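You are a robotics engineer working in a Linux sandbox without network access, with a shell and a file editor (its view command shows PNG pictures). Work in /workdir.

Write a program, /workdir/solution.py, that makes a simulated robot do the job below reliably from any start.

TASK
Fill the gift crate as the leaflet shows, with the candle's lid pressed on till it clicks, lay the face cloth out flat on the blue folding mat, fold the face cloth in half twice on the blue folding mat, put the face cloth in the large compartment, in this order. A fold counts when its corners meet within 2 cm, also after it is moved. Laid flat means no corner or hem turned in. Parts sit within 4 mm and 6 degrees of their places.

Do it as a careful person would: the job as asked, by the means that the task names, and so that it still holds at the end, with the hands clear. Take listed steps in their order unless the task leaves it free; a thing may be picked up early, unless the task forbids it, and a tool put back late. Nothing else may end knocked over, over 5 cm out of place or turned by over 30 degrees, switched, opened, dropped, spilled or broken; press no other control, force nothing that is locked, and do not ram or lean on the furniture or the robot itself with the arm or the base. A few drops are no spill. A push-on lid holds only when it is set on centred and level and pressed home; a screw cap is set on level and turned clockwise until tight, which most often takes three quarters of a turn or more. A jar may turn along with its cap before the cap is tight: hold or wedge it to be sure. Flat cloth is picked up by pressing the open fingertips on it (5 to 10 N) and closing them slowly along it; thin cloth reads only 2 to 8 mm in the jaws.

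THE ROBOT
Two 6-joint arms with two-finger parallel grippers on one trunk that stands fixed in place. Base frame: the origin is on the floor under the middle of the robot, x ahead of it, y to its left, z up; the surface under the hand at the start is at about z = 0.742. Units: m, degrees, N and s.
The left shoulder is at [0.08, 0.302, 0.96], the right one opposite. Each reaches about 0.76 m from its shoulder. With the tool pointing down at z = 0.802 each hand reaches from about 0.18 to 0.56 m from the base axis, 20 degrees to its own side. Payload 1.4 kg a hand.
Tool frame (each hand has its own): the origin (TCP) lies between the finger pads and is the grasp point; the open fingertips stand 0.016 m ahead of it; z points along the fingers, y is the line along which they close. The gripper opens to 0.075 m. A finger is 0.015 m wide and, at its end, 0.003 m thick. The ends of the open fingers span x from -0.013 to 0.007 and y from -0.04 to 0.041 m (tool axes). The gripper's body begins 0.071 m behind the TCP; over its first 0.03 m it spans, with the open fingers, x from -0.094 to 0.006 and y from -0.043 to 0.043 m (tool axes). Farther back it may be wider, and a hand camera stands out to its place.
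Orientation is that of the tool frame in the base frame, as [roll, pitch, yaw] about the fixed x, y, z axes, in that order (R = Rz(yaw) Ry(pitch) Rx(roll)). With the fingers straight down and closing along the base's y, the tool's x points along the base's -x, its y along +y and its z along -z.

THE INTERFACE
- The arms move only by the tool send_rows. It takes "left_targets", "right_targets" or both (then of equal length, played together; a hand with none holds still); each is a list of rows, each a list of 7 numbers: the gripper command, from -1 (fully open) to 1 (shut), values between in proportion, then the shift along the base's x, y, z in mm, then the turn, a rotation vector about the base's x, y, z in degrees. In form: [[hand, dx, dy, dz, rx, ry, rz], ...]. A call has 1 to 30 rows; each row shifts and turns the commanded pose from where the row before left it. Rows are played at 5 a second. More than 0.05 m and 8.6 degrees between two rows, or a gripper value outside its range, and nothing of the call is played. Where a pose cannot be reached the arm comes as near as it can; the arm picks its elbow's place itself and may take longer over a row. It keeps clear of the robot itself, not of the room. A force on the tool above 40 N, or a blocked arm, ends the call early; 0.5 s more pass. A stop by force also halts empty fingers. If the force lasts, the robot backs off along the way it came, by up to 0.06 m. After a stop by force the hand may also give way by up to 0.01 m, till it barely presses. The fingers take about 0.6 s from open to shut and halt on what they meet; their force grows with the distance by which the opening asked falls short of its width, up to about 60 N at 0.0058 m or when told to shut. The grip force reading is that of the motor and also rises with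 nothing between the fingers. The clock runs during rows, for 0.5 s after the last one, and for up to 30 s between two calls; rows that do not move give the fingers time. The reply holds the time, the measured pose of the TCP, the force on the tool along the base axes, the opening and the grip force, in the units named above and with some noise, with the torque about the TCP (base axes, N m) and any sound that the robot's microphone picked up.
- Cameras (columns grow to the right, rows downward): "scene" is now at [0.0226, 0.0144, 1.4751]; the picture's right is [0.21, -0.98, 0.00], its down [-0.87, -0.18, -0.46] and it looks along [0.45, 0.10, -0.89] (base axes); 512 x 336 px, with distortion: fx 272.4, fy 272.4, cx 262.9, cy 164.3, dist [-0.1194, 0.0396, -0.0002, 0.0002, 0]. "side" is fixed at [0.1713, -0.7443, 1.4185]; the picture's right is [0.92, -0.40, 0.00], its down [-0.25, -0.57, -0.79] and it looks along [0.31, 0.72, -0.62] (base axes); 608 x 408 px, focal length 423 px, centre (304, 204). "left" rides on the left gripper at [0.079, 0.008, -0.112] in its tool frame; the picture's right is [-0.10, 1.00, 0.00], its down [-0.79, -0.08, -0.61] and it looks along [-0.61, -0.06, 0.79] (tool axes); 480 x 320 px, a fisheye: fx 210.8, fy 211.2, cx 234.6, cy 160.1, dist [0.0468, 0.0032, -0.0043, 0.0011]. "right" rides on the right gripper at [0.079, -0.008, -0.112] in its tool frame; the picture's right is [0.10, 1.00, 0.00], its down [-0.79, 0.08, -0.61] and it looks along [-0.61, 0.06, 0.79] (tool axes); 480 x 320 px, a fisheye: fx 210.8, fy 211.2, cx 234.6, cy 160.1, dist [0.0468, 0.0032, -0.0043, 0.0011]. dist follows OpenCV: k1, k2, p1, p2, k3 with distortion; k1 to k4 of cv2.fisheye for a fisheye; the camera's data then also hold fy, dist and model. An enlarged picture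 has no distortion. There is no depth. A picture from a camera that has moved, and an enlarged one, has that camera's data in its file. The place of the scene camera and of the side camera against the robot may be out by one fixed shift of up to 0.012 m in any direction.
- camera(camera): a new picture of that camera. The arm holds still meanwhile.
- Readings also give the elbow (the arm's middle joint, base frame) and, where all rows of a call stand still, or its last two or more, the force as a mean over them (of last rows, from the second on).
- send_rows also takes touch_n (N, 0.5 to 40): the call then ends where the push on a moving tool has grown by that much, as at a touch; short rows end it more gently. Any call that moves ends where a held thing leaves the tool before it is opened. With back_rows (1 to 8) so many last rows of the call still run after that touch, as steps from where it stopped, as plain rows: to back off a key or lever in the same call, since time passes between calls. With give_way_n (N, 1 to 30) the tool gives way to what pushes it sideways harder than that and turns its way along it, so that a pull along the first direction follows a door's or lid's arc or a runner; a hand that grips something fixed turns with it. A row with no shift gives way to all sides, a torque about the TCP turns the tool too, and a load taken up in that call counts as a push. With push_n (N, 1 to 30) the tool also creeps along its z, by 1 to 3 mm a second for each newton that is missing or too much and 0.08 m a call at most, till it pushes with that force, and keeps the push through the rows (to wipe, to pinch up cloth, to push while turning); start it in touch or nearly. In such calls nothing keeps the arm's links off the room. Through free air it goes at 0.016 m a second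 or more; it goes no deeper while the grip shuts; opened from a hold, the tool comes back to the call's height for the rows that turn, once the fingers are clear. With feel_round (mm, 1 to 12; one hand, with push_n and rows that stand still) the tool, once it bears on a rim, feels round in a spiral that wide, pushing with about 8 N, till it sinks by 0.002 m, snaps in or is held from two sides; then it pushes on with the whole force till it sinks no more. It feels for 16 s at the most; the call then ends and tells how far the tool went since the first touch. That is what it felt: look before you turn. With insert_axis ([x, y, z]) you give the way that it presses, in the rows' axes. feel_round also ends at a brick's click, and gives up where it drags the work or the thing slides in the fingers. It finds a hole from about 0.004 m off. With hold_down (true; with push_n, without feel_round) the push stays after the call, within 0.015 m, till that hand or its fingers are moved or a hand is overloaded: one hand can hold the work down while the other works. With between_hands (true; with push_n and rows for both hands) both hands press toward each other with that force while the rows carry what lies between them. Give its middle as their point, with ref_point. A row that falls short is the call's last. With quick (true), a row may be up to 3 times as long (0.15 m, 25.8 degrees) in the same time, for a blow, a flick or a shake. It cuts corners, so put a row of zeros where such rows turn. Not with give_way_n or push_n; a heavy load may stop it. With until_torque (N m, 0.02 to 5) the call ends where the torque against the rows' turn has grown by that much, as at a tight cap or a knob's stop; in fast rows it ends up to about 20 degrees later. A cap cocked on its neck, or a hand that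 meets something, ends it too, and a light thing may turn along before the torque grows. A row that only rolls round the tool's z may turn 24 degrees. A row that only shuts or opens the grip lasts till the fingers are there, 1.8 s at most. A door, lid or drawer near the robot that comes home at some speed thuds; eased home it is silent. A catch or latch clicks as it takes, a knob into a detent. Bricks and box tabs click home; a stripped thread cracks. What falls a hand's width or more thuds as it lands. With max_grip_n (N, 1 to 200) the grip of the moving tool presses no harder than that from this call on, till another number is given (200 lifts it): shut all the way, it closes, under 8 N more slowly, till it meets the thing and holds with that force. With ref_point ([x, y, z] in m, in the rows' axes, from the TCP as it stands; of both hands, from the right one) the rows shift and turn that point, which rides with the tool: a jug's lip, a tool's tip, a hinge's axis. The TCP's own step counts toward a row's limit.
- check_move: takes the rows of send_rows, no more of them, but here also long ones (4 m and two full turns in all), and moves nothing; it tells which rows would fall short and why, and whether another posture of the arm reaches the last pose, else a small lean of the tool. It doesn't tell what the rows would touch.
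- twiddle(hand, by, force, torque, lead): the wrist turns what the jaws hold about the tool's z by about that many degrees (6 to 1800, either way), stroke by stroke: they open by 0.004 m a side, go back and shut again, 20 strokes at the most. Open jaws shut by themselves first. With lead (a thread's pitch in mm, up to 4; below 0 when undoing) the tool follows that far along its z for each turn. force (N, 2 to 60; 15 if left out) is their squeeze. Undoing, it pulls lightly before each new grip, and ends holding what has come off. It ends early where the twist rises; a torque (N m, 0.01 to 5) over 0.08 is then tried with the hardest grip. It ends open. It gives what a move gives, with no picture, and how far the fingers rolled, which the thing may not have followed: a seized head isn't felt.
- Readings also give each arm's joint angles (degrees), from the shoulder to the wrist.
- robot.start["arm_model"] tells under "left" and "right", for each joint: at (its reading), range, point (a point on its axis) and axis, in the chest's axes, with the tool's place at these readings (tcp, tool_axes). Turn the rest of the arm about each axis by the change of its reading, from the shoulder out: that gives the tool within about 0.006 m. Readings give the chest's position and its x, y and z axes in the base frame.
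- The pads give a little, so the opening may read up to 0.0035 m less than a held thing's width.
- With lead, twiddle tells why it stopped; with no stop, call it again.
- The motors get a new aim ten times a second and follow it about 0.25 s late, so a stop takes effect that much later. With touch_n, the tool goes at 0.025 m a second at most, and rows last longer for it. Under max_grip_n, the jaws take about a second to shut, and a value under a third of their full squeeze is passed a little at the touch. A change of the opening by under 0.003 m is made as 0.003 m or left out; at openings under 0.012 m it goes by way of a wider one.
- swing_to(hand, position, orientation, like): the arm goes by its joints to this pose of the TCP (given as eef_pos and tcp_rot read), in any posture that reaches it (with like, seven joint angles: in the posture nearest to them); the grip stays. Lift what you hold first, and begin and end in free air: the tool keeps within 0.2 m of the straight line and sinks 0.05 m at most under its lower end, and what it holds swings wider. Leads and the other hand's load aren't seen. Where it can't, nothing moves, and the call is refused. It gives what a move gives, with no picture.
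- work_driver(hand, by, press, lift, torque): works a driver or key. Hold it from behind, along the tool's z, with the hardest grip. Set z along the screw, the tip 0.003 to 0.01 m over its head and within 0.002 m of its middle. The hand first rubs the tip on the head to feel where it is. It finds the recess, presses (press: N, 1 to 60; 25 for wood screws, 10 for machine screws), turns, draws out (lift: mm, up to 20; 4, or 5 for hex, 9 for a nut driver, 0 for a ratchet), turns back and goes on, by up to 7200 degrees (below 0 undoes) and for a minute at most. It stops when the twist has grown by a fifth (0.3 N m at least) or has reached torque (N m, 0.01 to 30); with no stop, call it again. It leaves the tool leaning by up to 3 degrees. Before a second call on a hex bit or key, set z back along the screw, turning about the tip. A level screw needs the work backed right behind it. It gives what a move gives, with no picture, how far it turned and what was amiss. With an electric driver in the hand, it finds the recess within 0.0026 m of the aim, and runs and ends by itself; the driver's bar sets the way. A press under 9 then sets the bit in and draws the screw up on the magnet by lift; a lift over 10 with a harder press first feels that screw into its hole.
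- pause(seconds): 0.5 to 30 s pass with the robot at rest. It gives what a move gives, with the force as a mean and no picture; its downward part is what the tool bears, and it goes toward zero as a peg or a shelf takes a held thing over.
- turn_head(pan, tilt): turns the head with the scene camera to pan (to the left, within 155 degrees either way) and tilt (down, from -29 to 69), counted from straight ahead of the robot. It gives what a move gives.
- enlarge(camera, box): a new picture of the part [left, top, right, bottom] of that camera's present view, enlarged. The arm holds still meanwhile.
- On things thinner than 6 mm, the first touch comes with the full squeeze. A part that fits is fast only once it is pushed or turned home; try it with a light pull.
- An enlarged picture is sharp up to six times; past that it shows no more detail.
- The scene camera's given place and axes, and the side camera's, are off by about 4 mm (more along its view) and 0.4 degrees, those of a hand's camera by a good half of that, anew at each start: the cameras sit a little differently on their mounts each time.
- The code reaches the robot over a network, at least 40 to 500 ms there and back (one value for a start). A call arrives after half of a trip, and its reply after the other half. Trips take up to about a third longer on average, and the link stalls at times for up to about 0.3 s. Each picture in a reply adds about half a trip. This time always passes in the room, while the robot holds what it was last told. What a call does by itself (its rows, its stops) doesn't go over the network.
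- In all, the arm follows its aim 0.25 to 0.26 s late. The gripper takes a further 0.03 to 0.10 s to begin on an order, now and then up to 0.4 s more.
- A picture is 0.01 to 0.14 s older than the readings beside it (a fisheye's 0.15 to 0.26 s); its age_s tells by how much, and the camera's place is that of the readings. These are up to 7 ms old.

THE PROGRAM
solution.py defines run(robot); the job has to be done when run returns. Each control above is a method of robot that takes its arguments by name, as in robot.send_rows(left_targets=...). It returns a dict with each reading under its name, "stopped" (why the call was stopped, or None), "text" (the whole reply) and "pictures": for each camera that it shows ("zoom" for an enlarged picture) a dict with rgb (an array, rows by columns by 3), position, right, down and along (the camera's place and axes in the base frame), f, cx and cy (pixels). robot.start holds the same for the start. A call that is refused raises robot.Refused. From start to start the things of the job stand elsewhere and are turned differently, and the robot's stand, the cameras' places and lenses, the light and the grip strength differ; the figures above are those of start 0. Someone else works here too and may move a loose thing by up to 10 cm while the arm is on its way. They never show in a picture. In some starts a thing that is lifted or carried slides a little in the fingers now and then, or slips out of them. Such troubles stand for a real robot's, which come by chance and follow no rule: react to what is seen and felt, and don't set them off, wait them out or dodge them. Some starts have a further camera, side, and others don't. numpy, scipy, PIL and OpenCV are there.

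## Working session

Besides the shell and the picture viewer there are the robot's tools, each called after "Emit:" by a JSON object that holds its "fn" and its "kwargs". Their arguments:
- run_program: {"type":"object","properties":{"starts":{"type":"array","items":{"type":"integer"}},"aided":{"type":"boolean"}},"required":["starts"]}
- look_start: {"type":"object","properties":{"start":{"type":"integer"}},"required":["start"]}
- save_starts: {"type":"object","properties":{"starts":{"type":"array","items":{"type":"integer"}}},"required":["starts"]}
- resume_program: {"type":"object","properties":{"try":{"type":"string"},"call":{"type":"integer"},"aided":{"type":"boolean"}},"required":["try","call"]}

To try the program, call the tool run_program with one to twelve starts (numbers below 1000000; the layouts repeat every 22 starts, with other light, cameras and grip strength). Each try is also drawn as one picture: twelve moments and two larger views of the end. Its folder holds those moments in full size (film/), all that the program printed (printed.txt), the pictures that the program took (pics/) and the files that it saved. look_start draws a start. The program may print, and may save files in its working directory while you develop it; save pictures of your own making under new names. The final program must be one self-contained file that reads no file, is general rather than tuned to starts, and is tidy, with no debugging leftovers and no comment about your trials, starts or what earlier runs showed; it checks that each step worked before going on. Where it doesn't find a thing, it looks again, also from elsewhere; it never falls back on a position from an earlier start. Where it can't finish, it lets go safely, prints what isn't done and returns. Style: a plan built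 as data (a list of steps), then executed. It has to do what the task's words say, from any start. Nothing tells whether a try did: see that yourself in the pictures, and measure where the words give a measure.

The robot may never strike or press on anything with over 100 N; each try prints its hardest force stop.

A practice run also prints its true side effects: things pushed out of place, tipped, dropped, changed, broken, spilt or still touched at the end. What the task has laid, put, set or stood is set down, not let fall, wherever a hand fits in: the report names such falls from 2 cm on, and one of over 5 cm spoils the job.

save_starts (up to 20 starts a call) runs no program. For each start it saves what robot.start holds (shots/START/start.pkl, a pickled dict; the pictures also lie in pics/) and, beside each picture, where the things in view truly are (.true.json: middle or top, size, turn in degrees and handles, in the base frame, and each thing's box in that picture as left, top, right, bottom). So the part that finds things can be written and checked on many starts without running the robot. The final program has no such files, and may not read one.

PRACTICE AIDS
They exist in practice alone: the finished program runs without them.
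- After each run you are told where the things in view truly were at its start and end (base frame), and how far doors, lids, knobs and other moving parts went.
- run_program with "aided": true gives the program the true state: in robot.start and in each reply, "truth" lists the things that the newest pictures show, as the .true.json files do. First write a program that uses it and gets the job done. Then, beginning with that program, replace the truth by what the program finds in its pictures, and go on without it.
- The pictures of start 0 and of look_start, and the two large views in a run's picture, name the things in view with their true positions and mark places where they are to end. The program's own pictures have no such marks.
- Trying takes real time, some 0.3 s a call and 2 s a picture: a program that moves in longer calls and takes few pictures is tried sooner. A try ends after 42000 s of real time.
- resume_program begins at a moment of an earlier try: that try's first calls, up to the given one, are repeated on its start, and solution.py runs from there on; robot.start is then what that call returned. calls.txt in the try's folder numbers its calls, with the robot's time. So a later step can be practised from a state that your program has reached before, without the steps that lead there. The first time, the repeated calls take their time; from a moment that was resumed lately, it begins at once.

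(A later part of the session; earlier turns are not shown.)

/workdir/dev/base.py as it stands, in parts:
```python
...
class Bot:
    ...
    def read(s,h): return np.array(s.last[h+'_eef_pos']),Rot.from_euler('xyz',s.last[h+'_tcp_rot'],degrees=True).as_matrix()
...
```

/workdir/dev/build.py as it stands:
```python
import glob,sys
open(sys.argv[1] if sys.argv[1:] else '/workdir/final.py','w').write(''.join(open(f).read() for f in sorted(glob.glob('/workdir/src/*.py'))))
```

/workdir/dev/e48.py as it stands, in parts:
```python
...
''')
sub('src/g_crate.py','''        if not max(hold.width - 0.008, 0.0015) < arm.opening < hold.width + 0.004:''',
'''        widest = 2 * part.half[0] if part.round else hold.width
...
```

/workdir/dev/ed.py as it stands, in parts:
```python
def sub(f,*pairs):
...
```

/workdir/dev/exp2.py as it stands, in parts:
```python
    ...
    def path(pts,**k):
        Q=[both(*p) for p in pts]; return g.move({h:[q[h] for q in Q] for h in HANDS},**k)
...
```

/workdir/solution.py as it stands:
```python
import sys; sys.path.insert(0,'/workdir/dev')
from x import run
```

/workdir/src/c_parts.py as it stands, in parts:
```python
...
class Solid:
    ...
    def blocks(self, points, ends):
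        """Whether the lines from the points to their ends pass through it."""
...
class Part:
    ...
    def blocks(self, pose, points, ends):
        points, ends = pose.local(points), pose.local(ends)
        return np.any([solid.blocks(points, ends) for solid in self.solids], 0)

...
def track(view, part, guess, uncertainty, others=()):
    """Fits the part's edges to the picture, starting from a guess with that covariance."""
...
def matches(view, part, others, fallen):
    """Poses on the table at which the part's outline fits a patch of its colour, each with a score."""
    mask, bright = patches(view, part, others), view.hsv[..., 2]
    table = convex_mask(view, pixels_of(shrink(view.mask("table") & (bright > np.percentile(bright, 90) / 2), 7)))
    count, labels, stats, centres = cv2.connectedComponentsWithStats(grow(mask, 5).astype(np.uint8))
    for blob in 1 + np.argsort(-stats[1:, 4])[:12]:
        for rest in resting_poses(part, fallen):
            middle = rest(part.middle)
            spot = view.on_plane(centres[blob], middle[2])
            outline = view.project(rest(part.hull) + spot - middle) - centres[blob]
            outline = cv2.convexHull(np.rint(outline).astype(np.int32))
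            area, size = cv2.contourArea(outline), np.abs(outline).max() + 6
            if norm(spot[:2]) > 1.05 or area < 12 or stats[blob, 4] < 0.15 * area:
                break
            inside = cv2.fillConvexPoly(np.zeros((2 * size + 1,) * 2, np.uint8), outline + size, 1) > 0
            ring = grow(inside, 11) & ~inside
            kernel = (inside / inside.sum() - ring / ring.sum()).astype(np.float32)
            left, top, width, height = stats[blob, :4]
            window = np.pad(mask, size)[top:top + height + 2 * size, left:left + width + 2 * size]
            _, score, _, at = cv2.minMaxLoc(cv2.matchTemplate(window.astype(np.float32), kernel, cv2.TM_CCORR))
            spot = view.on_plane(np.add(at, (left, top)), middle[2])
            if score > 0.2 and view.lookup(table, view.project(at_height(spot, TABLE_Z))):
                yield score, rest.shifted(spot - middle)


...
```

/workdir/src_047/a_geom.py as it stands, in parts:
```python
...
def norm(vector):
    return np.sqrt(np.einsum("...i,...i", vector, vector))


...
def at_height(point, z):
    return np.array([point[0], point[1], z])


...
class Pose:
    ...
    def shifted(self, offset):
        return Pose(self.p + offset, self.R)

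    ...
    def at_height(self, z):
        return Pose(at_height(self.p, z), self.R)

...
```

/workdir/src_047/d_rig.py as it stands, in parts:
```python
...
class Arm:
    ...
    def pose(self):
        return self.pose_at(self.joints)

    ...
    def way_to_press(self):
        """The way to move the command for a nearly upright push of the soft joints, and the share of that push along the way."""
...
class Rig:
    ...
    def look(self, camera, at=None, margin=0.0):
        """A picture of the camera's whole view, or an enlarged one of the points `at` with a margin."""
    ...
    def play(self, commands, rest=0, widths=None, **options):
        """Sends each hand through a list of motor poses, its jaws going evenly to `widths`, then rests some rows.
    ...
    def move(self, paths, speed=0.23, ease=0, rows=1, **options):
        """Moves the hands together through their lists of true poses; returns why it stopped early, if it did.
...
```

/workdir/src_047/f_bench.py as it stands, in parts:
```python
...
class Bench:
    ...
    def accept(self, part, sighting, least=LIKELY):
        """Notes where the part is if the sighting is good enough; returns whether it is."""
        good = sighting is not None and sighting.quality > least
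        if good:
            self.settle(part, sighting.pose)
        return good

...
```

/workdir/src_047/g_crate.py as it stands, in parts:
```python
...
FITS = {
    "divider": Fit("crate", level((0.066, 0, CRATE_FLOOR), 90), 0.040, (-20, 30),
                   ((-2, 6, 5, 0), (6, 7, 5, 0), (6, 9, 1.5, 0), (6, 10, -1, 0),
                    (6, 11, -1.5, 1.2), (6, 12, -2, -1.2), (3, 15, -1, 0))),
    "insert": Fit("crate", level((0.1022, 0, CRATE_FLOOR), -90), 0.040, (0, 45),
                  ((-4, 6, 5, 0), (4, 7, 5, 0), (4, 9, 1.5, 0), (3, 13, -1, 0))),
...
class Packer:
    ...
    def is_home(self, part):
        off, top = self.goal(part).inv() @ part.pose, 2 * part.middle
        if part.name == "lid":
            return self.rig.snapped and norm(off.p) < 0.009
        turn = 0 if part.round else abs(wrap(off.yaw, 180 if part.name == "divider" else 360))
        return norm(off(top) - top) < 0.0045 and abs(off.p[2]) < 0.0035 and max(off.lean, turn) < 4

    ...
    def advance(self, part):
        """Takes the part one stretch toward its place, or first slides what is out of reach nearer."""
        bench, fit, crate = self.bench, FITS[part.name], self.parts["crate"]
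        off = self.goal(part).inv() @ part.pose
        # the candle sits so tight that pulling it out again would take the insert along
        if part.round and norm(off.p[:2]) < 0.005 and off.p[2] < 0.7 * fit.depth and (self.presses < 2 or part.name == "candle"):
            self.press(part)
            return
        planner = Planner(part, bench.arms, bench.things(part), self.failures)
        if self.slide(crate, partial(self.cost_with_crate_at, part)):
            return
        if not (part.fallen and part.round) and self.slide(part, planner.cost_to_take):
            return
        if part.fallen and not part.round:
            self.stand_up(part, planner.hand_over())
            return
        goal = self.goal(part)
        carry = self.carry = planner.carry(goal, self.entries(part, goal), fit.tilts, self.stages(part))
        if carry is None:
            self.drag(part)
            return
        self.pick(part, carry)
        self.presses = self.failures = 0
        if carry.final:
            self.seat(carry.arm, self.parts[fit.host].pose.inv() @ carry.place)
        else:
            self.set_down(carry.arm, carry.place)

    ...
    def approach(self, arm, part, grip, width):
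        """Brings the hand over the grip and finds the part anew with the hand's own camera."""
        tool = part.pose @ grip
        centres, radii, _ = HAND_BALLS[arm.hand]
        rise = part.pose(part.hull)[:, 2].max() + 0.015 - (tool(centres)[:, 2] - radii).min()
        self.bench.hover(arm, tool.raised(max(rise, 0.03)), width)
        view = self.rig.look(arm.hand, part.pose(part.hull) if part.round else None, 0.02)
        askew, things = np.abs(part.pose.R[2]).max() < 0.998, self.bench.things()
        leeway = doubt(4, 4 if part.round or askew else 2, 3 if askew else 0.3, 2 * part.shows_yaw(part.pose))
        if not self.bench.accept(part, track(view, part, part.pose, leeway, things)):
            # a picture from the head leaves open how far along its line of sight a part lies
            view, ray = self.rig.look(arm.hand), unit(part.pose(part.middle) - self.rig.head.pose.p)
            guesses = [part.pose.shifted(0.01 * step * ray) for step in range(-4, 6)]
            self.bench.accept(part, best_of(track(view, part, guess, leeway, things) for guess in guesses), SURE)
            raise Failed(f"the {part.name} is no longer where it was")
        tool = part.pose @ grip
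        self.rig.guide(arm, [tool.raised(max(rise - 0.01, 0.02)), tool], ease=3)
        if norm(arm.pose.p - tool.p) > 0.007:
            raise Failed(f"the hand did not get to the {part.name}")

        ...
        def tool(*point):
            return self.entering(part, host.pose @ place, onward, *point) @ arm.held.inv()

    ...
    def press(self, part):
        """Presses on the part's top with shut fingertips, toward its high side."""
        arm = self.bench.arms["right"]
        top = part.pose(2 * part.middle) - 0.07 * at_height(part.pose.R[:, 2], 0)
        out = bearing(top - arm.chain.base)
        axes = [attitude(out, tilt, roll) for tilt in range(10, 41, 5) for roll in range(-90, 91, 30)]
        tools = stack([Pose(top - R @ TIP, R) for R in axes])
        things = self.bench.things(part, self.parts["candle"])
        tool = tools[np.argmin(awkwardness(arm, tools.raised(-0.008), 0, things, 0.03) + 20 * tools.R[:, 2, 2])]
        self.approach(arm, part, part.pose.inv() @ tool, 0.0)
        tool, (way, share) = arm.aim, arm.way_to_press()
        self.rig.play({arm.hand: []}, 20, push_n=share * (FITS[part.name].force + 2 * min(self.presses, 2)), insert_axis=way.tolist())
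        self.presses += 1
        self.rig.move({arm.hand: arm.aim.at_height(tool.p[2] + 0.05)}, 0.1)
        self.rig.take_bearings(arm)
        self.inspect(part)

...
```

```bash
cd /workdir && cat > dev/e50.py <<'E'
import sys; sys.path.insert(0,'dev')
from ed import sub
sub('src/g_crate.py','''        view = self.rig.look(arm.hand, part.pose(part.hull) if part.round else None, 0.02)
        askew, things = np.abs(part.pose.R[2]).max() < 0.998, self.bench.things()
''','''        hull, things = part.pose(part.hull), self.bench.things(part)
        view = self.rig.look(arm.hand, hull if part.round else None, 0.02)
        hidden = np.any([thing.blocks(thing.pose, hull, view.pose.p) for thing in things], 0).mean() > 0.75
        askew = np.abs(part.pose.R[2]).max() < 0.998
''','''        if not self.bench.accept(part, track(view, part, part.pose, leeway, things)):
''','''        if not self.bench.accept(part, track(view, part, part.pose, leeway, things)) and not hidden:
''','''            return self.rig.snapped and norm(off.p) < 0.009
''','''            return self.rig.snapped and norm(off.p) < 0.009 and (off.lean < 3.5 or self.presses > 2)
''','''        # the candle sits so tight that pulling it out again would take the insert along
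        if part.round and norm(off.p[:2]) < 0.005 and off.p[2] < 0.7 * fit.depth and (self.presses < 2 or part.name == "candle"):
''','''        entered = part.round and norm(off.p[:2]) < 0.005 and off.p[2] < 0.7 * fit.depth
        # the candle and its lid sit so tight that pulling them out again would take the insert along
        if entered and (self.presses < 2 or part.name == "candle") or self.rig.snapped and norm(off.p) < 0.015:
''','''        tool, (way, share) = arm.aim, arm.way_to_press()
        self.rig.play({arm.hand: []}, 20, push_n=share * (FITS[part.name].force + 2 * min(self.presses, 2)), insert_axis=way.tolist())
        self.presses += 1
        self.rig.move({arm.hand: arm.aim.at_height(tool.p[2] + 0.05)}, 0.1)
''','''        force, (way, share) = FITS[part.name].force + 2 * min(self.presses, 2), arm.way_to_press()
        self.rig.play({arm.hand: []}, 20, push_n=share * force, insert_axis=way.tolist())
        self.presses += 1
        # the command has crept far along the way and must come back along it, or the fingertips drag the part aside
        self.rig.play({arm.hand: [arm.command.shifted(-back * way) for back in np.linspace(0, 0.025 + 0.002 * force, 6)[1:]]})
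''')
E
python3 dev/e50.py; grep -n "def plan_way" -A32 src/e_plan.py; cat dev/mock.py | head -80
```

```text
360:def plan_way(arm, target, things):
361-    """Tool poses, a row apart, of the lowest way to the target that keeps the hand and its load clear."""
362-    def between(a, b, stride):
363-        q_a, q_b = arm.joints_for(a)[0], arm.joints_for(b)[0]
364-        middle = arm.pose_at((q_a + q_b) / 2)
365-        length = max(max(norm(end.p - middle.p), end.angle_to(middle) / 175) for end in (a, b))
366-        return [arm.pose_at(q) for q in np.linspace(q_a, q_b, int(2 * length / stride + 1.95))]
367-
368-    start, width = arm.aim, max(arm.opening, 0.06 * (arm.load is None))
369-    for lift in np.arange(0, 0.2, 0.015):
370-        a, b = (end.at_height(max(end.p[2], min(start.p[2], target.p[2]) + lift)) for end in (start, target))
371-        poses = stack(between(a, b, 0.015))
372-        gap = np.min(hand_clearance(arm, poses, width, things))
373-        if arm.load:
374-            points = poses(arm.held(arm.load.hull))
375-            gap = min(gap, gaps_to(things, points, 0.004).min(), points[..., 2].min() - MAT_Z)
376-        if gap > 0.014 and poses.p[:, 2].min() > MAT_Z + 0.025:
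377-            break
378-    return [pose for ends in ((start, a), (a, b), (b, target)) for pose in between(*ends, 0.04)[1:]]
"""kinematic dry run with perfect perception"""
import sys; sys.path.insert(0,'/workdir/dev')
from instr import *
import json
from scipy.spatial.transform import Rotation as Rot
def layout(i):
    T={}
    for f in glob.glob(f'/workdir/shots/{i}/pics/*.true.json'):
        for t in json.load(open(f))['things']: T[t['name']]=t
    return T
class Mock:
    Refused=RuntimeError
    def __init__(s,S,i,verbose):
        s.S=S; s.start=pickle.load(open(f'/workdir/shots/{i}/start.pkl','rb')); s.n=0; s.clock=0; s.truth={}; s.v=verbose; s.i=i
        s.P={h:S.read_pose(s.start,h) for h in S.HANDS}; s.o={h:.075 for h in S.HANDS}; s.stop={h:0 for h in S.HANDS}; s.worst=1
    def log(s,*a):
        t=' '.join(str(x) for x in a)
        if s.v or any(k in t for k in('SLIDE','PRINT','HIT')): print(s.i,'[%d %.0f]'%(s.n,s.clock),t)
    def reply(s):
        r=dict(stopped=None,text=s.__dict__.pop('snd',''),pictures={})
        for h,P in s.P.items(): r.update({h+'_eef_pos':P.p,h+'_tcp_rot':Rot.from_matrix(P.R).as_euler('xyz',True),h+'_opening':s.o[h],h+'_wrist_force':[0,0,0],h+'_joint angles':0})
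        return r
    def send_rows(s,**k):
        S=s.S; s.n+=1
        for h in S.HANDS:
            for r in k.get(h+'_targets',[]):
                assert S.norm(np.array(r[1:4]))<=50 and S.norm(np.array(r[4:]))<=8.6,r
                s.P[h]=S.Pose(s.P[h].p+np.array(r[1:4])/1000,S.rotation(np.radians(r[4:]))@s.P[h].R); s.o[h]=max((1-r[0])*.0375,s.stop[h])
                a=s.b.arms[h]; T=a.pose_at(a.chain.inverse(s.P[h])[0])
                for t in s.b.things(a.load):
                    f,b=S.hand_clearance(a,S.stack([T]),s.o[h],[t]); l=S.gaps_to([t],(T@a.held)(a.load.hull),0).min() if a.load and t.name!=S.FITS[a.load.name].host and t.name not in('holder','candle') else 1
                    if min(f[0]+.007*(s.o[h]<.001),b[0],l)<-.0025: s.log('HIT',h,t.name,f,b,l)
        s.clock+=.5+.2*max(len(k.get(h+'_targets',[])) for h in S.HANDS)
        if 'push_n' in k: s.snd='heard: snap'
        if 'feel_round' in k: s.P['right']=s.P['right'].raised(-.008)
        return s.reply()
    def swing_to(s,**k): return s.reply()
    pause=swing_to
def dry(i,verbose=False,shift=0):
    S=load(); T=layout(i); m=Mock(S,i,verbose); b=m.b=S.Bench(m); os.chdir('/tmp')
    for a in b.arms.values(): a.errors[9]=shift/1000; a.errors[3]=np.radians(shift/4.4)
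    S.GEAR_PLAY[:]=0
    for a in b.arms.values(): a.friction*=0
    S.track=lambda v,p,g,u,o=():S.Sighting(g,1.,100)
    S.Rig.look=lambda *a,**k:types.SimpleNamespace(pose=S.Pose())
    w=instrument(S,m,{}); b.mat=S.level(T['blue folding mat']['top'])
    w(S.Packer,'pick',pre=lambda self,p,c:m.stop.__setitem__(c.arm.hand,c.hold.width))
    w(S.Packer,'let_go',post=lambda r,self,a:m.stop.__setitem__(a.hand,0))
    for n,p in b.parts.items(): t=T[NAMES[n]]; p.pose=S.level(S.at_height(t['centre'],t['foot_top_z'][0]),t['yaw']+90*(n=='crate'))
    b.fixtures['holder'].pose=b.parts['divider'].pose.at_height(.74); b.fixtures['heap'].pose=S.level(S.at_height(T['face cloth']['centre'],.74))
    b.fixtures['leaflet'].pose=S.level(b.mat([.29+.08*(i==19),0,0]))@S.Pose(R=S.about(S.EY,15))
    b.rig.move(S.PARKED); k=S.Packer(b); t=time.process_time()
    try:
        for n in('divider','insert','lip balm','lotion','shower gel','candle','bath salts','lid'): k.pack(n)
    except S.Failed as e: print('FAILED',e)
    print(i,'clock %.0f cpu %.1f'%(m.clock,time.process_time()-t))
if __name__=='__main__':
    if len(sys.argv)>2: dry(int(sys.argv[2]),True,float(sys.argv[1]))
    else:
        for i in eval(os.environ.get('L','range(22)')): dry(i,False,float(sys.argv[1]))
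```

```bash
cd /workdir && cat runs/04[3568]_start*/log.txt | grep -o "heard[^]']*" | sort | uniq -c; L="[13,2]" python3 dev/mock.py 0 | grep -v HIT; cat src/j_main.py
```

```text
     44 heard: snap
      3 heard: thud
13 [1 2]  SLIDE crate right [-107.6    0.3   30. ] [ 0.21 -0.05 -0.98] [-42.   0.   0.] to [ 0.488 -0.38   0.74 ] 0
13 [16 33]  SLIDE insert right [19.8  2.9 20. ] [ 0.8  -0.19 -0.57] [-97.1 -70.5   0. ] to [ 0.688 -0.534  0.74 ] -163
13 [123 273]  SLIDE lid right [ 7.8 14.9 13. ] [ 0.8   0.28 -0.54] [ -0. -60.   0.] to [ 0.719 -0.137  0.74 ] -7
13 clock 336 cpu 16.2
2 [11 22]  SLIDE insert right [-35.1   2.9  20. ] [ 0.7   0.09 -0.71] [ -37.1 -114.1    0. ] to [ 0.73  -0.343  0.74 ] -15
2 clock 308 cpu 12.6


# ---------------------------------------------------------------- the job

GIFTS = ("lip balm", "lotion", "shower gel", "candle", "bath salts")
SETBACKS = 6


@dataclass
class Step:
    """A step of the job. Its action checks its own result; if that fails, the job goes on so many steps back."""
    words: str
    action: callable
    back: int = 0


def make_plan(bench, packer, folder):
    return [
        Step("calibrate the cameras and arms on the folding mat", bench.calibrate),
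        Step("find the crate and what goes in it", bench.survey),
        Step("slide the divider into its slots", partial(packer.pack, "divider")),
        Step("lay the cork insert behind the divider", partial(packer.pack, "insert")),
        Step("find the gifts again", bench.survey),
        *(Step(f"stand the {name} in its hole", partial(packer.pack, name)) for name in GIFTS),
        Step("press the lid on the candle till it clicks", partial(packer.pack, "lid")),
        Step("lay the face cloth out flat on the mat", folder.spread),
        Step("fold the face cloth in half", partial(folder.fold, 1), back=1),
        Step("fold the face cloth in half again", partial(folder.fold, 2), back=2),
        Step("put the face cloth in the large compartment", folder.stow, back=3),
        Step("make sure that the crate is still filled as the leaflet shows", packer.confirm),
    ]


def run(robot):
    bench = Bench(robot)
    packer, folder = Packer(bench), Folder(bench)
    plan, done, setbacks = make_plan(bench, packer, folder), 0, 0
    while done < len(plan) and setbacks < SETBACKS:
        step = plan[done]
        try:
            step.action()
            done += 1
        except Exception as failure:
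            print(f"Could not {step.words}: {failure}")
            done, setbacks = done - step.back, setbacks + 1
            try:
                packer.free_hands()
                bench.travel({})
            except Exception as failure:
                print(f"Could not clear the hands: {failure}")
    print("Not done: " + "; ".join(step.words for step in plan[done:]) if done < len(plan) else "All steps are done.")
```

```bash
cd /workdir && cat src/i_cloth.py
```

```text
# ---------------------------------------------------------------- handling the cloth

HOVER = 0.07
PINCH_FORCE = 8
RELEASE_WIDTH = 0.046
TURNS = (0, -15, 15, -30, 30, -45, 45)
FOLD_ERROR = 0.019
MOST_STROKES = 80

# the arc of a fold of so many layers: share of the way, and height
ARCS = {1: ((0.05, 0.03), (0.21, 0.07), (0.47, 0.087), (0.68, 0.064), (0.815, 0.042), (0.95, 0.026), (1, 0.014)),
        2: ((0.05, 0.03), (0.21, 0.08), (0.47, 0.105), (0.68, 0.095), (0.85, 0.075), (0.936, 0.056), (0.976, 0.038), (1, 0.021))}


@dataclass
class Nip:
    """A pinch: where the outer finger meets the cloth's edge, the way into the cloth, and how much of it is gathered.

    The inner finger stays on its spot, the anchor, while the outer one pushes the edge up into a ridge against it.
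    """
    edge: np.ndarray
    inward: np.ndarray
    bite: float
    layers: int = 1

    def __post_init__(self):
        self.thickness = self.layers * CLOTH_THICKNESS
        self.width = self.bite + 0.008
        self.anchor = at_height(self.edge + self.bite * self.inward, MAT_Z)
        self.facing = bearing(-self.inward)
        self.lean = -np.degrees(np.arcsin(self.thickness / self.width))
        self.station = Station(self.anchor - self.width / 2 * self.inward, self.facing, self.lean, (9, 0), self.width)
        self.closing = self.inward * (self.width / 2 - min(self.thickness, 0.011))
        self.least, self.most = {1: 0.001, 2: 0.0032, 4: 0.0069}[self.layers], FULL_OPENING
        self.exact = self.layers < 4

    def stroke(self, points, facing, lean, give=45, haste=1.0):
        """Stations from this pinch through the points, turning on the way to the facing and the lean."""
        way = np.cumsum(norm(np.diff([self.anchor] + points, axis=0)))
        return [self.station] + [Station(point, self.facing + min(1, 2 * share) * wrap(facing - self.facing),
                                         self.lean + min(1, haste * share) * (lean - self.lean), (30 / self.layers, give))
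                                 for point, share in zip(points, way / way[-1])]


class Ridge(Nip):
    """A pinch with both fingers on the cloth, which meet at the anchor and raise a ridge in its upper layers."""

    def __post_init__(self):
        super().__post_init__()
        self.width, self.lean, self.closing, self.exact = 0.032, 0.0, 0 * UP, False
        self.anchor = at_height(self.anchor, self.edge[2] - CLOTH_THICKNESS / 2)
        self.station = Station(self.anchor, self.facing, 0.0, (9, 0), self.width)
        self.most = 0.0058


def corner_nip(corner, turn, bite=0.036, kind=Nip, layers=1):
    """A pinch on the corner that closes along its diagonal, or turned from that by up to 45 degrees."""
    hem = about(UP, 135 * np.sign(turn)) @ corner.outward
    return kind(corner.point + bite * abs(turn) / 81 * hem, about(UP, turn) @ -corner.outward, bite * (1 - abs(turn) / 270), layers)


def side_nip(outline, hand, distance, bite, layers):
    """A pinch on the left or right edge of the folded cloth, at that distance from its far end."""
    quad = outline.quad()
    far = quad["far", hand].point
    along = unit(far - quad["near", hand].point)
    return Nip(outline.nearest(far - distance * along), SIDE[hand] * np.cross(along, UP), bite, layers)


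def folding(nip, onto, lean, lead, drag=0 * UP):
    """Stations that carry the pinched edge over in an arc and lay it on the one opposite, with a lead for what springs back.

    The whole cloth may first be dragged some way, for which the hand goes a little farther.
    """
    arc = ((-0.045, 0.012),) * bool(drag.any()) + ARCS[nip.layers]
    points = [nip.anchor + drag + share * (onto.anchor + lead - nip.anchor) + height * UP for share, height in arc]
    return nip.stroke(points, bearing(onto.inward), lean, 30, 1.4)


@dataclass
class Stroke:
    """What one hand does with the cloth: its pinch, the same pinch where the edge is to lie, and its poses on the way there.

    After that it opens and draws off. The cloth comes along by the drag before it is folded.
    """
    cost: float
    arm: Arm
    nip: Nip
    onto: Nip
    poses: list
    after: list
    drag: np.ndarray

    def shift(self, offset):
        self.poses, self.after = ([pose.shifted(offset) for pose in poses] for poses in (self.poses, self.after))


def feasible(strokes):
    return max((stroke.cost for stroke in strokes), default=np.inf) < np.inf


def cheapest(strokes):
    """The cheapest of the strokes, or the first that is easy."""
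    best = None
    for stroke in strokes:
        best = stroke if best is None or stroke.cost < best.cost else best
        if best.cost < 1.2:
            break
    return best


def hand_gap(strokes):
    """How near the two hands come to each other, as the robot reckons it."""
    return hand_gaps({s.arm.hand: stack([s.arm.chain.forward(s.arm.joints_for(pose)[0]) for pose in s.poses]) for s in strokes}).min()


def both_hands(stroke):
    """Of the strokes that each hand can make with its pinch turned this way or that, the cheapest two that leave room."""
    stroke = cache(stroke)
    best = [cheapest(stroke(hand, turn) for turn in TURNS[:5]) for hand in HANDS]
    if not feasible(best) or hand_gap(best) > 0.037:
        return best
    pairs = filter(feasible, product(*([stroke(hand, turn) for turn in TURNS] for hand in HANDS)))
    return next((pair for pair in sorted(pairs, key=lambda pair: pair[0].cost + pair[1].cost) if hand_gap(pair) > 0.045), [])


class Folder:
    """Spreads, folds and stows the face cloth."""

    def __init__(self, bench):
        self.bench, self.rig, self.arms = bench, bench.rig, bench.arms
        self.crate = bench.parts["crate"]
        self.outline, self.near_misses, self.balked, self.strokes_made = None, 0, False, 0

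    def spread(self):
        self.look(1)
        self.near_misses = 0
        for bite in (0.036, 0.05, 0.064):
            if self.lies_in(2):
                self.rework(self.by_top_corners(bite))
        for _ in range(4):
            if self.lay_out():
                return
            self.shake_out()
        raise Failed("the face cloth does not come out flat")

    def lay_out(self):
        """Lays the cloth out by the ends of a hem for as long as that opens it; returns whether it has come out flat."""
        mishaps = 0
        for _ in range(6):
            if self.lies_in(1) and feasible(self.first_fold()):
                return True
            self.near_misses += self.outline.openness > 0.9
            strokes = [] if self.is_stowed() or self.lies_in(4) else self.by_tip() or self.by_two_corners()
            if not feasible(strokes) or mishaps == 3:
                break
            if not self.rework(strokes):
                mishaps += 1
            elif len(strokes) == 2 and self.outline.openness < 0.6:
                break
        return self.lies_in(1)

    def shake_out(self):
        """Opens a cloth that shows no hem.

        Trailed by a corner, it ends in the opposite one. Laid down by these two, it makes a triangle with the others at its tip.
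        """
        for kind in (Ridge, Nip, Nip):
            if self.rework(self.by_one_corner(kind)) and self.outline.longest_way()[1] > 1.2 * CLOTH_SIDE:
                break
        if self.outline.longest_way()[1] > 1.1 * CLOTH_SIDE and not self.by_tip():
            self.rework(self.by_diagonal())

    def rework(self, strokes):
        """Carries the strokes out if there is a way, and looks again; returns whether they went through."""
        done = feasible(strokes) and self.perform(strokes)
        self.look(1)
        return done

    def fold(self, layers):
        """Folds the cloth, which lies in so many layers, in half."""
        for _ in range(4):
            self.perform(self.first_fold() if layers == 1 else self.second_fold(), onto_itself=True)
            self.look(2 * layers)
            if self.is_folded(2 * layers):
                return
            if not self.is_folded(layers):
                break
        raise Failed("the corners of the face cloth do not meet")

    def stow(self):
        for _ in range(4):
            self.perform(self.stowing())
            self.look(4)
            if self.is_stowed() and self.outline.fold_error(4) < FOLD_ERROR + 0.001:
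                return
            if not self.lies_in(4):
                break
        raise Failed("the face cloth does not lie folded in the large compartment")

    def look(self, layers):
        """Takes the cloth's outline from the head, with the hands out of the way."""
        self.bench.fixtures["heap"].pose = None
        self.bench.find(self.crate)
        z = MAT_Z + layers * CLOTH_THICKNESS / 2
        for pan in (0, 35, -35):
            try:
                view = self.rig.turn_head(pan, HEAD_TILT) if pan else self.rig.look("scene")
                places = view.on_plane(np.dstack(np.indices(view.size[::-1])[::-1]), z)
                rough = Outline(view, z, view.mask("cloth") & (norm(places - self.bench.mat.p) < 0.75))
                self.outline = Outline(self.rig.look("scene", rough.points, 0.03), z)
                return
            except Failed:
                continue
            finally:
                if pan:
                    self.rig.turn_head(0, HEAD_TILT)
        raise Failed("the face cloth is not to be seen")

    def lies_in(self, layers):
        """Whether the cloth lies on the mat in so many flat layers. Each lay leaves its corners a little more pleated."""
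        outline, corners = self.outline, self.outline.quad().values()
        beyond = (np.abs(self.bench.mat.local(outline.points)[:, :2]) - MAT_HALF).max()
        if layers == 1:
            return (outline.measures(1, 1, 0.022) and beyond < 0.003 and outline.top().openness > outline.openness - 0.06
                    and max(corner.flaw for corner in corners) < 2.5 + 0.5 * min(self.near_misses, 3))
        return beyond < 0.05 and (outline.measures(0.5, 1, 0.024) if layers == 2 else outline.measures(0.52, 0.52, 0.03))

    def is_folded(self, layers):
        return self.lies_in(layers) and (layers == 1 or self.outline.fold_error(layers) < FOLD_ERROR)

    def is_stowed(self):
        beyond = np.abs(self.crate.pose.local(self.outline.points)[:, :2] - COMPARTMENT[:2]).max()
        return beyond < 0.115 and 0.17 < self.outline.openness < 0.33

    def by_two_corners(self):
        """The strokes that lay the cloth out by two corners, or first bring one of these within reach."""
        for corners, over in self.hems():
            strokes = both_hands(partial(self.laying, corners, over, ()))
            if not strokes:
                continue
            worst = max(strokes, key=lambda stroke: stroke.cost)
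            side, base, corner = SIDE[worst.arm.hand], worst.arm.chain.base, corners[worst.arm.hand]
            x = np.clip(corner.point[0], 0.3, 0.42)
            spot = np.array([x, base[1] - side * np.sqrt(0.48 ** 2 - (x - base[0]) ** 2), MAT_Z])
            astray = (corner.point - spot)[1] * side < 0.02 and norm(corner.point - spot) > 0.02
            if worst.cost > 2.2 and astray and self.outline.openness < 0.75:
                stroke = self.trailing(corner, [(corner.point + spot) / 2 + 0.02 * UP, spot + 0.007 * UP])
                if stroke.cost < np.inf:
                    return [stroke]
            if worst.cost < np.inf:
                return strokes
        return []

    def by_top_corners(self, bite):
        """The strokes that undo the first fold. Their pinches keep off the lower layer's edge, which would come along."""
        quad = self.outline.top().quad()
        overhang = max(2 * norm(quad["near", hand].point - quad["far", hand].point) + 0.01 - CLOTH_SIDE for hand in HANDS)
        corners = {hand: quad["near", hand] for hand in HANDS}
        return both_hands(partial(self.laying, corners, True, HANDS, bite=bite + np.clip(0.7 * overhang, 0, 0.016)))

    def by_one_corner(self, kind):
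        """The stroke that hangs the cloth from one corner and trails it from the left toward the crate, as far as it can."""
        outline, mat = self.outline.top() if kind is Ridge else self.outline, self.bench.mat
        corners = sorted(outline.corners, key=lambda corner: min(corner.flaw, 4) - 20 * corner.point @ direction(115))
        last = -0.09 - mat.p[1] / 2
        ways = (list(mat([(-0.05, last + length, 0.37), (-0.05, last + 0.45 * length, 0.13), (-0.05, last, 0.007)]))
                for length in (0.42, 0.25, 0.1))
        strokes = (self.trailing(corner, [at_height(corner.point, MAT_Z + 0.15)] + way, kind) for way in ways for corner in corners[:2])
        return next(([stroke] for stroke in strokes if stroke.cost < np.inf), [])

    def by_diagonal(self):
        """The strokes that lift the cloth by its two ends and draw it over the mat, with the other corners trailing."""
        way, length = self.outline.longest_way()

        def stroke(hand, turn):
            side = SIDE[hand]
            nip, y = corner_nip(self.outline.outermost(side * way), turn), 0.05 + side * (length / 2 - 0.036)
            lay = list(self.bench.mat([(x, y, z) for x, z in ((-0.13, 0.29), (-0.15, 0.25), (-0.08, 0.17), (0.02, 0.06), (0.07, 0.011))]))
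            return self.plan(hand, nip, nip.stroke([nip.anchor + 0.04 * UP] + lay, 90 * side + turn, 0), cost=abs(turn) / 30)

        return both_hands(stroke)

    def by_tip(self):
        """The strokes that lay a triangle out by the upper corner at its tip and by one of its ends."""
        triangle = self.outline.triangle()
        hems = [(triangle[1:], "left"), (triangle[:2], "right")] if triangle else []
        for (left, right), on_top in hems:
            gap = left.point - right.point
            over = np.cross(gap, self.outline.middle - right.point)[2] < 0
            strokes = both_hands(partial(self.laying, {"left": left, "right": right}, over, [on_top])) if gap[1] > 0.12 else []
            if feasible(strokes):
                return strokes
        return []

    def hems(self):
        """Pairs of sharp corners that may be the ends of one hem, best first.

        Each comes as a corner for each hand, and whether the cloth turns over when it is laid out by them.
        """
        corners, hems = self.outline.corners, []
        for i, first in enumerate(corners):
            between = np.inf
            for second in corners[i + 1:] + corners[:i]:
                flaw, gap = max(first.flaw, second.flaw), second.point - first.point
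                if (flaw < min(2.5, between - 0.3) and 0.13 < norm(gap) < 1.07 * CLOTH_SIDE and abs(gap[1]) > 0.08
                        and np.cross(gap, self.outline.middle - first.point)[2] > 0):
                    over = gap[1] < 0
                    # what a fold or a lay has left undone has its free corners at the near end
                    rank = first.flaw + second.flaw - 3 * abs(gap[1]) + over * (0.4 if self.outline.openness > 0.9 else -0.4)
                    hems.append((rank, dict(zip(HANDS, (first, second) if over else (second, first))), over))
                between = min(between, second.flaw)
        hems = [hem[1:] for hem in sorted(hems, key=lambda hem: hem[0])[:3]]
        if self.outline.openness > 0.8:
            hems += [({hand: self.outline.quad()[end, hand] for hand in HANDS}, end == "near") for end in ENDS]
        return hems

    def plan(self, hand, nip, stations, onto=None, cost=0.0, drag=0 * UP):
        last, outward = stations[-1], -onto.inward if onto else 0 * UP
        after = [replace(last, point=last.point + off, width=RELEASE_WIDTH) for off in (0, 0.02 * outward + 0.015 * UP)]
        effort, poses = plan_stroke(self.arms[hand], stations + after, self.bench.things())
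        return Stroke(cost + effort, self.arms[hand], nip, onto, poses[:len(stations)], poses[len(stations):], drag)

    def laying(self, corners, over, on_top, hand, turn, bite=0.036):
        """The stroke that hangs the cloth from a hand's corner over the mat's near edge and draws it to the far one.

        The hands listed in `on_top` take their corner off other layers.
        """
        mat, side = self.bench.mat, SIDE[hand]
        far = CLOTH_SIDE / 2 + 0.002 - 0.012 * over - 0.16 * max(0, mat.p[0] - self.arms["right"].errors[9] - 0.44)
        place = Corner(mat((far, side * (CLOTH_SIDE / 2 + 0.006) - 0.004, 0)), mat.R @ unit((1, side, 0)), 0)
        nip, end = corner_nip(corners[hand], turn, bite, Ridge if hand in on_top else Nip), corner_nip(place, -turn if over else turn, bite)
        x, y, _ = mat.local(end.anchor)
        lay = list(mat([(-0.13, y, 0.3), (-0.17, y, 0.29), (-0.165, y, 0.25), (-0.11, y, 0.19),
                        (0, y, 0.1), (x - 0.03, y, 0.035), (x, y, CLOTH_THICKNESS + 0.007)]))
        lift = [nip.anchor + 0.04 * UP, at_height(0.6 * nip.anchor + 0.4 * lay[0], MAT_Z + 0.2)]
        return self.plan(hand, nip, nip.stroke(lift + lay, end.facing + 180 * over, 30 * over), end, abs(turn) / 15)

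    def trailing(self, corner, points, kind=Nip):
        """The stroke of either hand that lifts the corner and trails it through the points."""
        way = unit(at_height(points[-1] - points[-2], 0))

        def stroke(hand, turn):
            nip = corner_nip(corner, turn, kind=kind)
            facing = nip.facing + np.clip(wrap(bearing(way) + turn - nip.facing), -45, 45)
            return self.plan(hand, nip, nip.stroke([nip.anchor + 0.02 * UP] + points, facing, 0), cost=abs(turn) / 45)

        return cheapest(stroke(hand, turn) for turn in TURNS for hand in HANDS)

    def first_fold(self):
        """The strokes that lay the far corners on the near ones, after drawing these far enough from the trunk for a hand.

        They aim a little to the left, since the second fold pushes its inner layer out. They stop short if the pinches
        are askew, since the hem then curls under and unrolls when it is let go.
        """
        quad = self.outline.quad()
        lacking = np.clip(TRUNK_X + self.arms["right"].errors[9] + 0.133 - quad["near", "left"].point[0], 0, 0.1)

        def stroke(drag, short, hand, turn):
            nip, onto = corner_nip(quad["far", hand], turn, 0.019), corner_nip(quad["near", hand], -turn, 0.019)
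            lead = (short - 0.011 - 0.006 * SIDE[hand], 0.0068 + 0.0008 * SIDE[hand], 0)
            return self.plan(hand, nip, folding(nip, onto, 30, lead, drag), onto, abs(turn) / 10, drag)

        for drag in (lacking * EX, lacking / 2 * EX, 0 * EX):
            strokes = both_hands(partial(stroke, drag, 0.0))
            if feasible(strokes) or not drag.any():
                break
        askew = sum(abs(wrap(s.nip.facing - bearing(quad["far", s.arm.hand].outward))) for s in strokes)
        return both_hands(partial(stroke, drag, 0.0005 * min(askew, 30))) if askew > 1 else strokes

    def second_fold(self):
        """The stroke that lays the right end on the left one. It is the high part of its arc that decides where the crease forms."""
        onto, nip = (side_nip(self.outline, hand, 0.084, 0.025, 2) for hand in HANDS)

        def stroke(hand, tilt):
            arc = folding(nip, onto, 40, (0.003 + 0.004 * SIDE[hand], 0.0062, 0))
            stations = [replace(station, tilt=(tilt, 12)) for station in arc]
            return self.plan(hand, nip, stations, onto, ((tilt - 17) / 35) ** 2 + 0.5 * (hand == "right"))

        return [min((stroke(hand, tilt) for hand in HANDS for tilt in (17, 25, 32, 40)), key=lambda stroke: stroke.cost)]

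    def stowing(self):
        """The stroke that holds the four corners together, hangs the cloth into the large compartment and draws it flat."""
        crate, corner = self.crate.pose, self.outline.quad()["near", "left"]
        slope = ((-0.053, 0.2), (-0.053, 0.155), (-0.028, 0.1), (0.007, 0.057), (0.029, 0.04), (0.033, 0.027))
        lay = list(crate([COMPARTMENT + (0.003 - out, 0.003 + out, z) for out, z in slope]))

        def stroke(hand, turn):
            nip = corner_nip(corner, turn, 0.056, layers=4)
            lift = [nip.anchor + 0.05 * UP, nip.anchor + 0.2 * UP + 0.08 * nip.inward, at_height((nip.anchor + lay[0]) / 2, MAT_Z + 0.235)]
            return self.plan(hand, nip, nip.stroke(lift + lay, crate.yaw + 137 + turn, 0, 25), cost=abs(turn) / 5)

        return [cheapest(stroke(hand, turn) for turn in TURNS[:6] for hand in HANDS[::-1])]

    def perform(self, strokes, onto_itself=False):
        """Carries the strokes out as far as they go and leaves the hands clear; returns whether they went through."""
        if not feasible(strokes):
            raise Failed("there is no way to take the face cloth as it lies")
        self.strokes_made += 1
        if self.strokes_made > MOST_STROKES:
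            raise Failed("the face cloth has been taken up too often")
        try:
            self.pinch(strokes)
            self.carry(strokes, onto_itself)
            if onto_itself:
                self.line_up(strokes)
            self.let_go(strokes)
            return True
        except Failed as failure:
            print(f"face cloth: {failure}")
            return False
        finally:
            self.free_hands()

    def pinch(self, strokes):
        """Finds the edge anew from each hand, presses the open fingertips on it and closes them slowly.

        Right after a pinch that was given up, it goes by the head's new look alone if need be, and takes spare layers too.
        """
        rig, picky, self.balked = self.rig, not self.balked, True
        self.bench.travel({s.arm.hand: s.poses[0].raised(HOVER) for s in strokes},
                          {s.arm.hand: s.nip.width for s in strokes}, ease=4)
        tools = {}
        for s in strokes:
            rig.come_to_rest(s.arm)
            stretch = self.outline.stretch(s.nip.edge, s.nip.inward, 0.045)
            shift = self.outline.shift_in(rig.look(s.arm.hand), stretch, 0.012 if s.nip.exact else 0.02)
            if shift is None and picky:
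                raise Failed("it is no longer where it was")
            tools[s.arm.hand] = s.poses[0] if shift is None else s.poses[0].shifted(shift * s.nip.exact)
        self.bear_down(tools)
        shut = {s.arm.hand: s.arm.aim.shifted(s.nip.closing) for s in strokes}
        felt = [np.clip(s.arm.pose(TIP)[2] - s.poses[0](TIP)[2], -0.004, 0.004) for s in strokes]
        if rig.move(shut, rows=6, widths=dict.fromkeys(shut, 0.0), rest=1):
            rig.grip(dict.fromkeys(shut, 0.0))
        if not all(s.nip.least < s.arm.opening < (s.nip.most if picky else FULL_OPENING) for s in strokes):
            rig.move({hand: tool.raised(0.005) for hand, tool in tools.items()}, rows=3,
                     widths={s.arm.hand: s.nip.width for s in strokes})
            raise Failed("the jaws did not get the layers that they should")
        self.balked = False
        for s, height in zip(strokes, felt):
            s.shift(height * UP)
            s.poses[0] = s.arm.pose.raised(0.005)

    def bear_down(self, tools):
        """Lowers the open fingertips to these poses, and on till they press.

        An arm is stiffer the nearer its hand is. Each step ends downward, so that the joints' friction stays the same.
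        """
        arms = {hand: self.arms[hand] for hand in tools}
        idle = {hand: arm.force[2] for hand, arm in arms.items()}
        give = {hand: norm((tools[hand].p - arm.chain.base)[:2]) ** 2 / 300 for hand, arm in arms.items()}
        ways = {hand: [tool.raised(0.015), tool.raised(0.003 + 0.018 * abs(tool.R[2, 1]) - PINCH_FORCE * give[hand])]
                for hand, tool in tools.items()}
        if self.rig.move(ways, 0.1, 2, rest=2, max_grip_n=200):
            raise Failed("a hand was stopped on its way to it")
        for _ in range(4):
            missing = {hand: PINCH_FORCE + idle[hand] - arm.force[2] for hand, arm in arms.items()}
            rises = {hand: np.clip(-lack * give[hand], -0.006, 0.004) for hand, lack in missing.items() if not -4.5 < lack < 2.5}
            if not rises:
                break
            self.rig.move({hand: [arms[hand].aim.raised(rise + extra * (rise > 0)) for extra in (0.004, 0)]
                           for hand, rise in rises.items()}, rest=2)

    def carry(self, strokes, onto_itself):
        """Takes the hands through their poses.

        If the cloth slips from one of them, the other still lays it down; a fold that is not nearly done it takes back.
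        """
        stopped = self.rig.move({s.arm.hand: s.poses[1:len(s.poses) - 2 * s.nip.layers * onto_itself] for s in strokes}, 0.15, ease=3)
        if not stopped:
            return
        self.rig.call("pause", seconds=0.5)
        if any(s.arm.opening > 0.001 for s in strokes):
            reached = np.argmin([norm(pose.p - strokes[0].arm.pose.p) for pose in strokes[0].poses[:-1]])
            back = onto_itself and reached < len(strokes[0].poses) - 4
            self.rig.move({s.arm.hand: s.poses[reached::-1] if back else s.poses[reached + 1:] for s in strokes}, 0.15, ease=2)
        raise Failed(stopped)

    def line_up(self, strokes):
        """Lays the corners where the hands now see the lower ones, which the pinch and the carrying have shifted."""
        self.rig.call("pause", seconds=0.5)
        for s in strokes:
            stretch = self.outline.stretch(s.onto.edge, s.onto.inward, 0.028)
            shift = self.outline.shift_in(self.rig.look(s.arm.hand), stretch, 0.024, s.drag)
            if shift is not None:
                s.shift(shift)
        self.rig.move({s.arm.hand: s.poses[-2 * s.nip.layers:] for s in strokes}, 0.08, ease=3)

    def let_go(self, strokes):
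        opened, off = ({s.arm.hand: s.after[i] for s in strokes} for i in (0, 1))
        self.rig.move(opened, rows=3, rest=3, widths=dict.fromkeys(opened, RELEASE_WIDTH))
        self.rig.move({hand: [pose, pose.raised(0.035)] for hand, pose in off.items()}, 0.08)

    def free_hands(self):
        """Lowers what cloth is still held, opens the jaws and lifts the hands clear."""
        rig = self.rig
        holding = {hand: arm.aim.at_height(MAT_Z + 0.07) for hand, arm in self.arms.items()
                   if arm.width == 0 and arm.opening > 0.001 and arm.pose.p[2] > MAT_Z + 0.09}
        if holding:
            rig.move(holding, 0.12)
        shut = {hand: RELEASE_WIDTH for hand, arm in self.arms.items() if arm.width == 0}
        if shut:
            rig.grip(shut)
        low = {hand: arm.aim.at_height(MAT_Z + 0.11) for hand, arm in self.arms.items() if arm.aim.p[2] < MAT_Z + 0.1}
        if len(low) == 2:
            low["left"] = low["left"].shifted(0.05 * EY)
        if low:
            rig.move(low, 0.15)
        for arm in self.arms.values():
            rig.take_bearings(arm)
```

```bash
cd /workdir && python3 dev/build.py solution.py && python3 - <<'E'
import ast,re,collections
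src=open('/workdir/solution.py').read(); t=ast.parse(src)
words=collections.Counter(re.findall(r'[A-Za-z_]\w*',re.sub(r'""".*?"""|#.*','',src,flags=0)))
names=set()
for n in ast.walk(t):
    if isinstance(n,(ast.FunctionDef,ast.ClassDef)): names.add(n.name)
    if isinstance(n,ast.Name) and isinstance(n.ctx,ast.Store): names.add(n.id)
    if isinstance(n,ast.Attribute) and isinstance(n.ctx,ast.Store): names.add(n.attr)
    if isinstance(n,ast.alias): names.add((n.asname or n.name).split('.')[0])
    if isinstance(n,ast.arg): names.add(n.arg)
print([n for n in sorted(names) if words[n]<2])
for f in ast.walk(t):
    if isinstance(f,ast.FunctionDef):
        st={n.id for n in ast.walk(f) if isinstance(n,ast.Name) and isinstance(n.ctx,ast.Store)}|{a.arg for a in f.args.args}
        ld={n.id for n in ast.walk(f) if isinstance(n,ast.Name) and isinstance(n.ctx,ast.Load)}
        u=st-ld-{'_','self'}
        if u: print(f.name,u)
print(max(map(len,src.split('\n'))),len(src.split('\n')), sum(len(l)>130 for l in src.split('\n')))
E
head -40 solution.py
```

```text
['__call__', '__getitem__', '__matmul__', 'run']
matches {'count', 'labels'}
153 2768 25
"""Packs the bath gift crate as its leaflet shows, then spreads, folds and stows the face cloth.

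The grid of the folding mat is the common frame: the head camera and both arms are calibrated
against it, and all poses below are in that frame (close to the base frame), in metres.
"""
from dataclasses import dataclass, replace
from functools import cache, partial
from itertools import product

import cv2
import numpy as np
from scipy import ndimage
from scipy.spatial import cKDTree

cv2.setNumThreads(1)

HANDS = ("left", "right")
SIDE = {"left": 1.0, "right": -1.0}
EX, EY, UP = np.eye(3)


class Failed(Exception):
    """A step did not work."""


# ---------------------------------------------------------------- poses

def rotation(vector):
    return cv2.Rodrigues(np.asarray(vector, float))[0]


def rotvec(matrix):
    return cv2.Rodrigues(np.ascontiguousarray(matrix))[0].ravel()


def about(axis, degrees):
    return rotation(np.radians(degrees) * np.asarray(axis, float))


def norm(vector):
```

```bash
cd /workdir && sed -i 's/    count, labels, stats, centres = cv2.connectedComponentsWithStats(grow(mask, 5).astype(np.uint8))/    stats, centres = cv2.connectedComponentsWithStats(grow(mask, 5).astype(np.uint8))[2:]/' src/c_parts.py && python3 dev/build.py solution.py && python3 -c "import solution" && cp -r src src_049 && cp solution.py dev/fallback_049.py
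```

```text
(no output)
```

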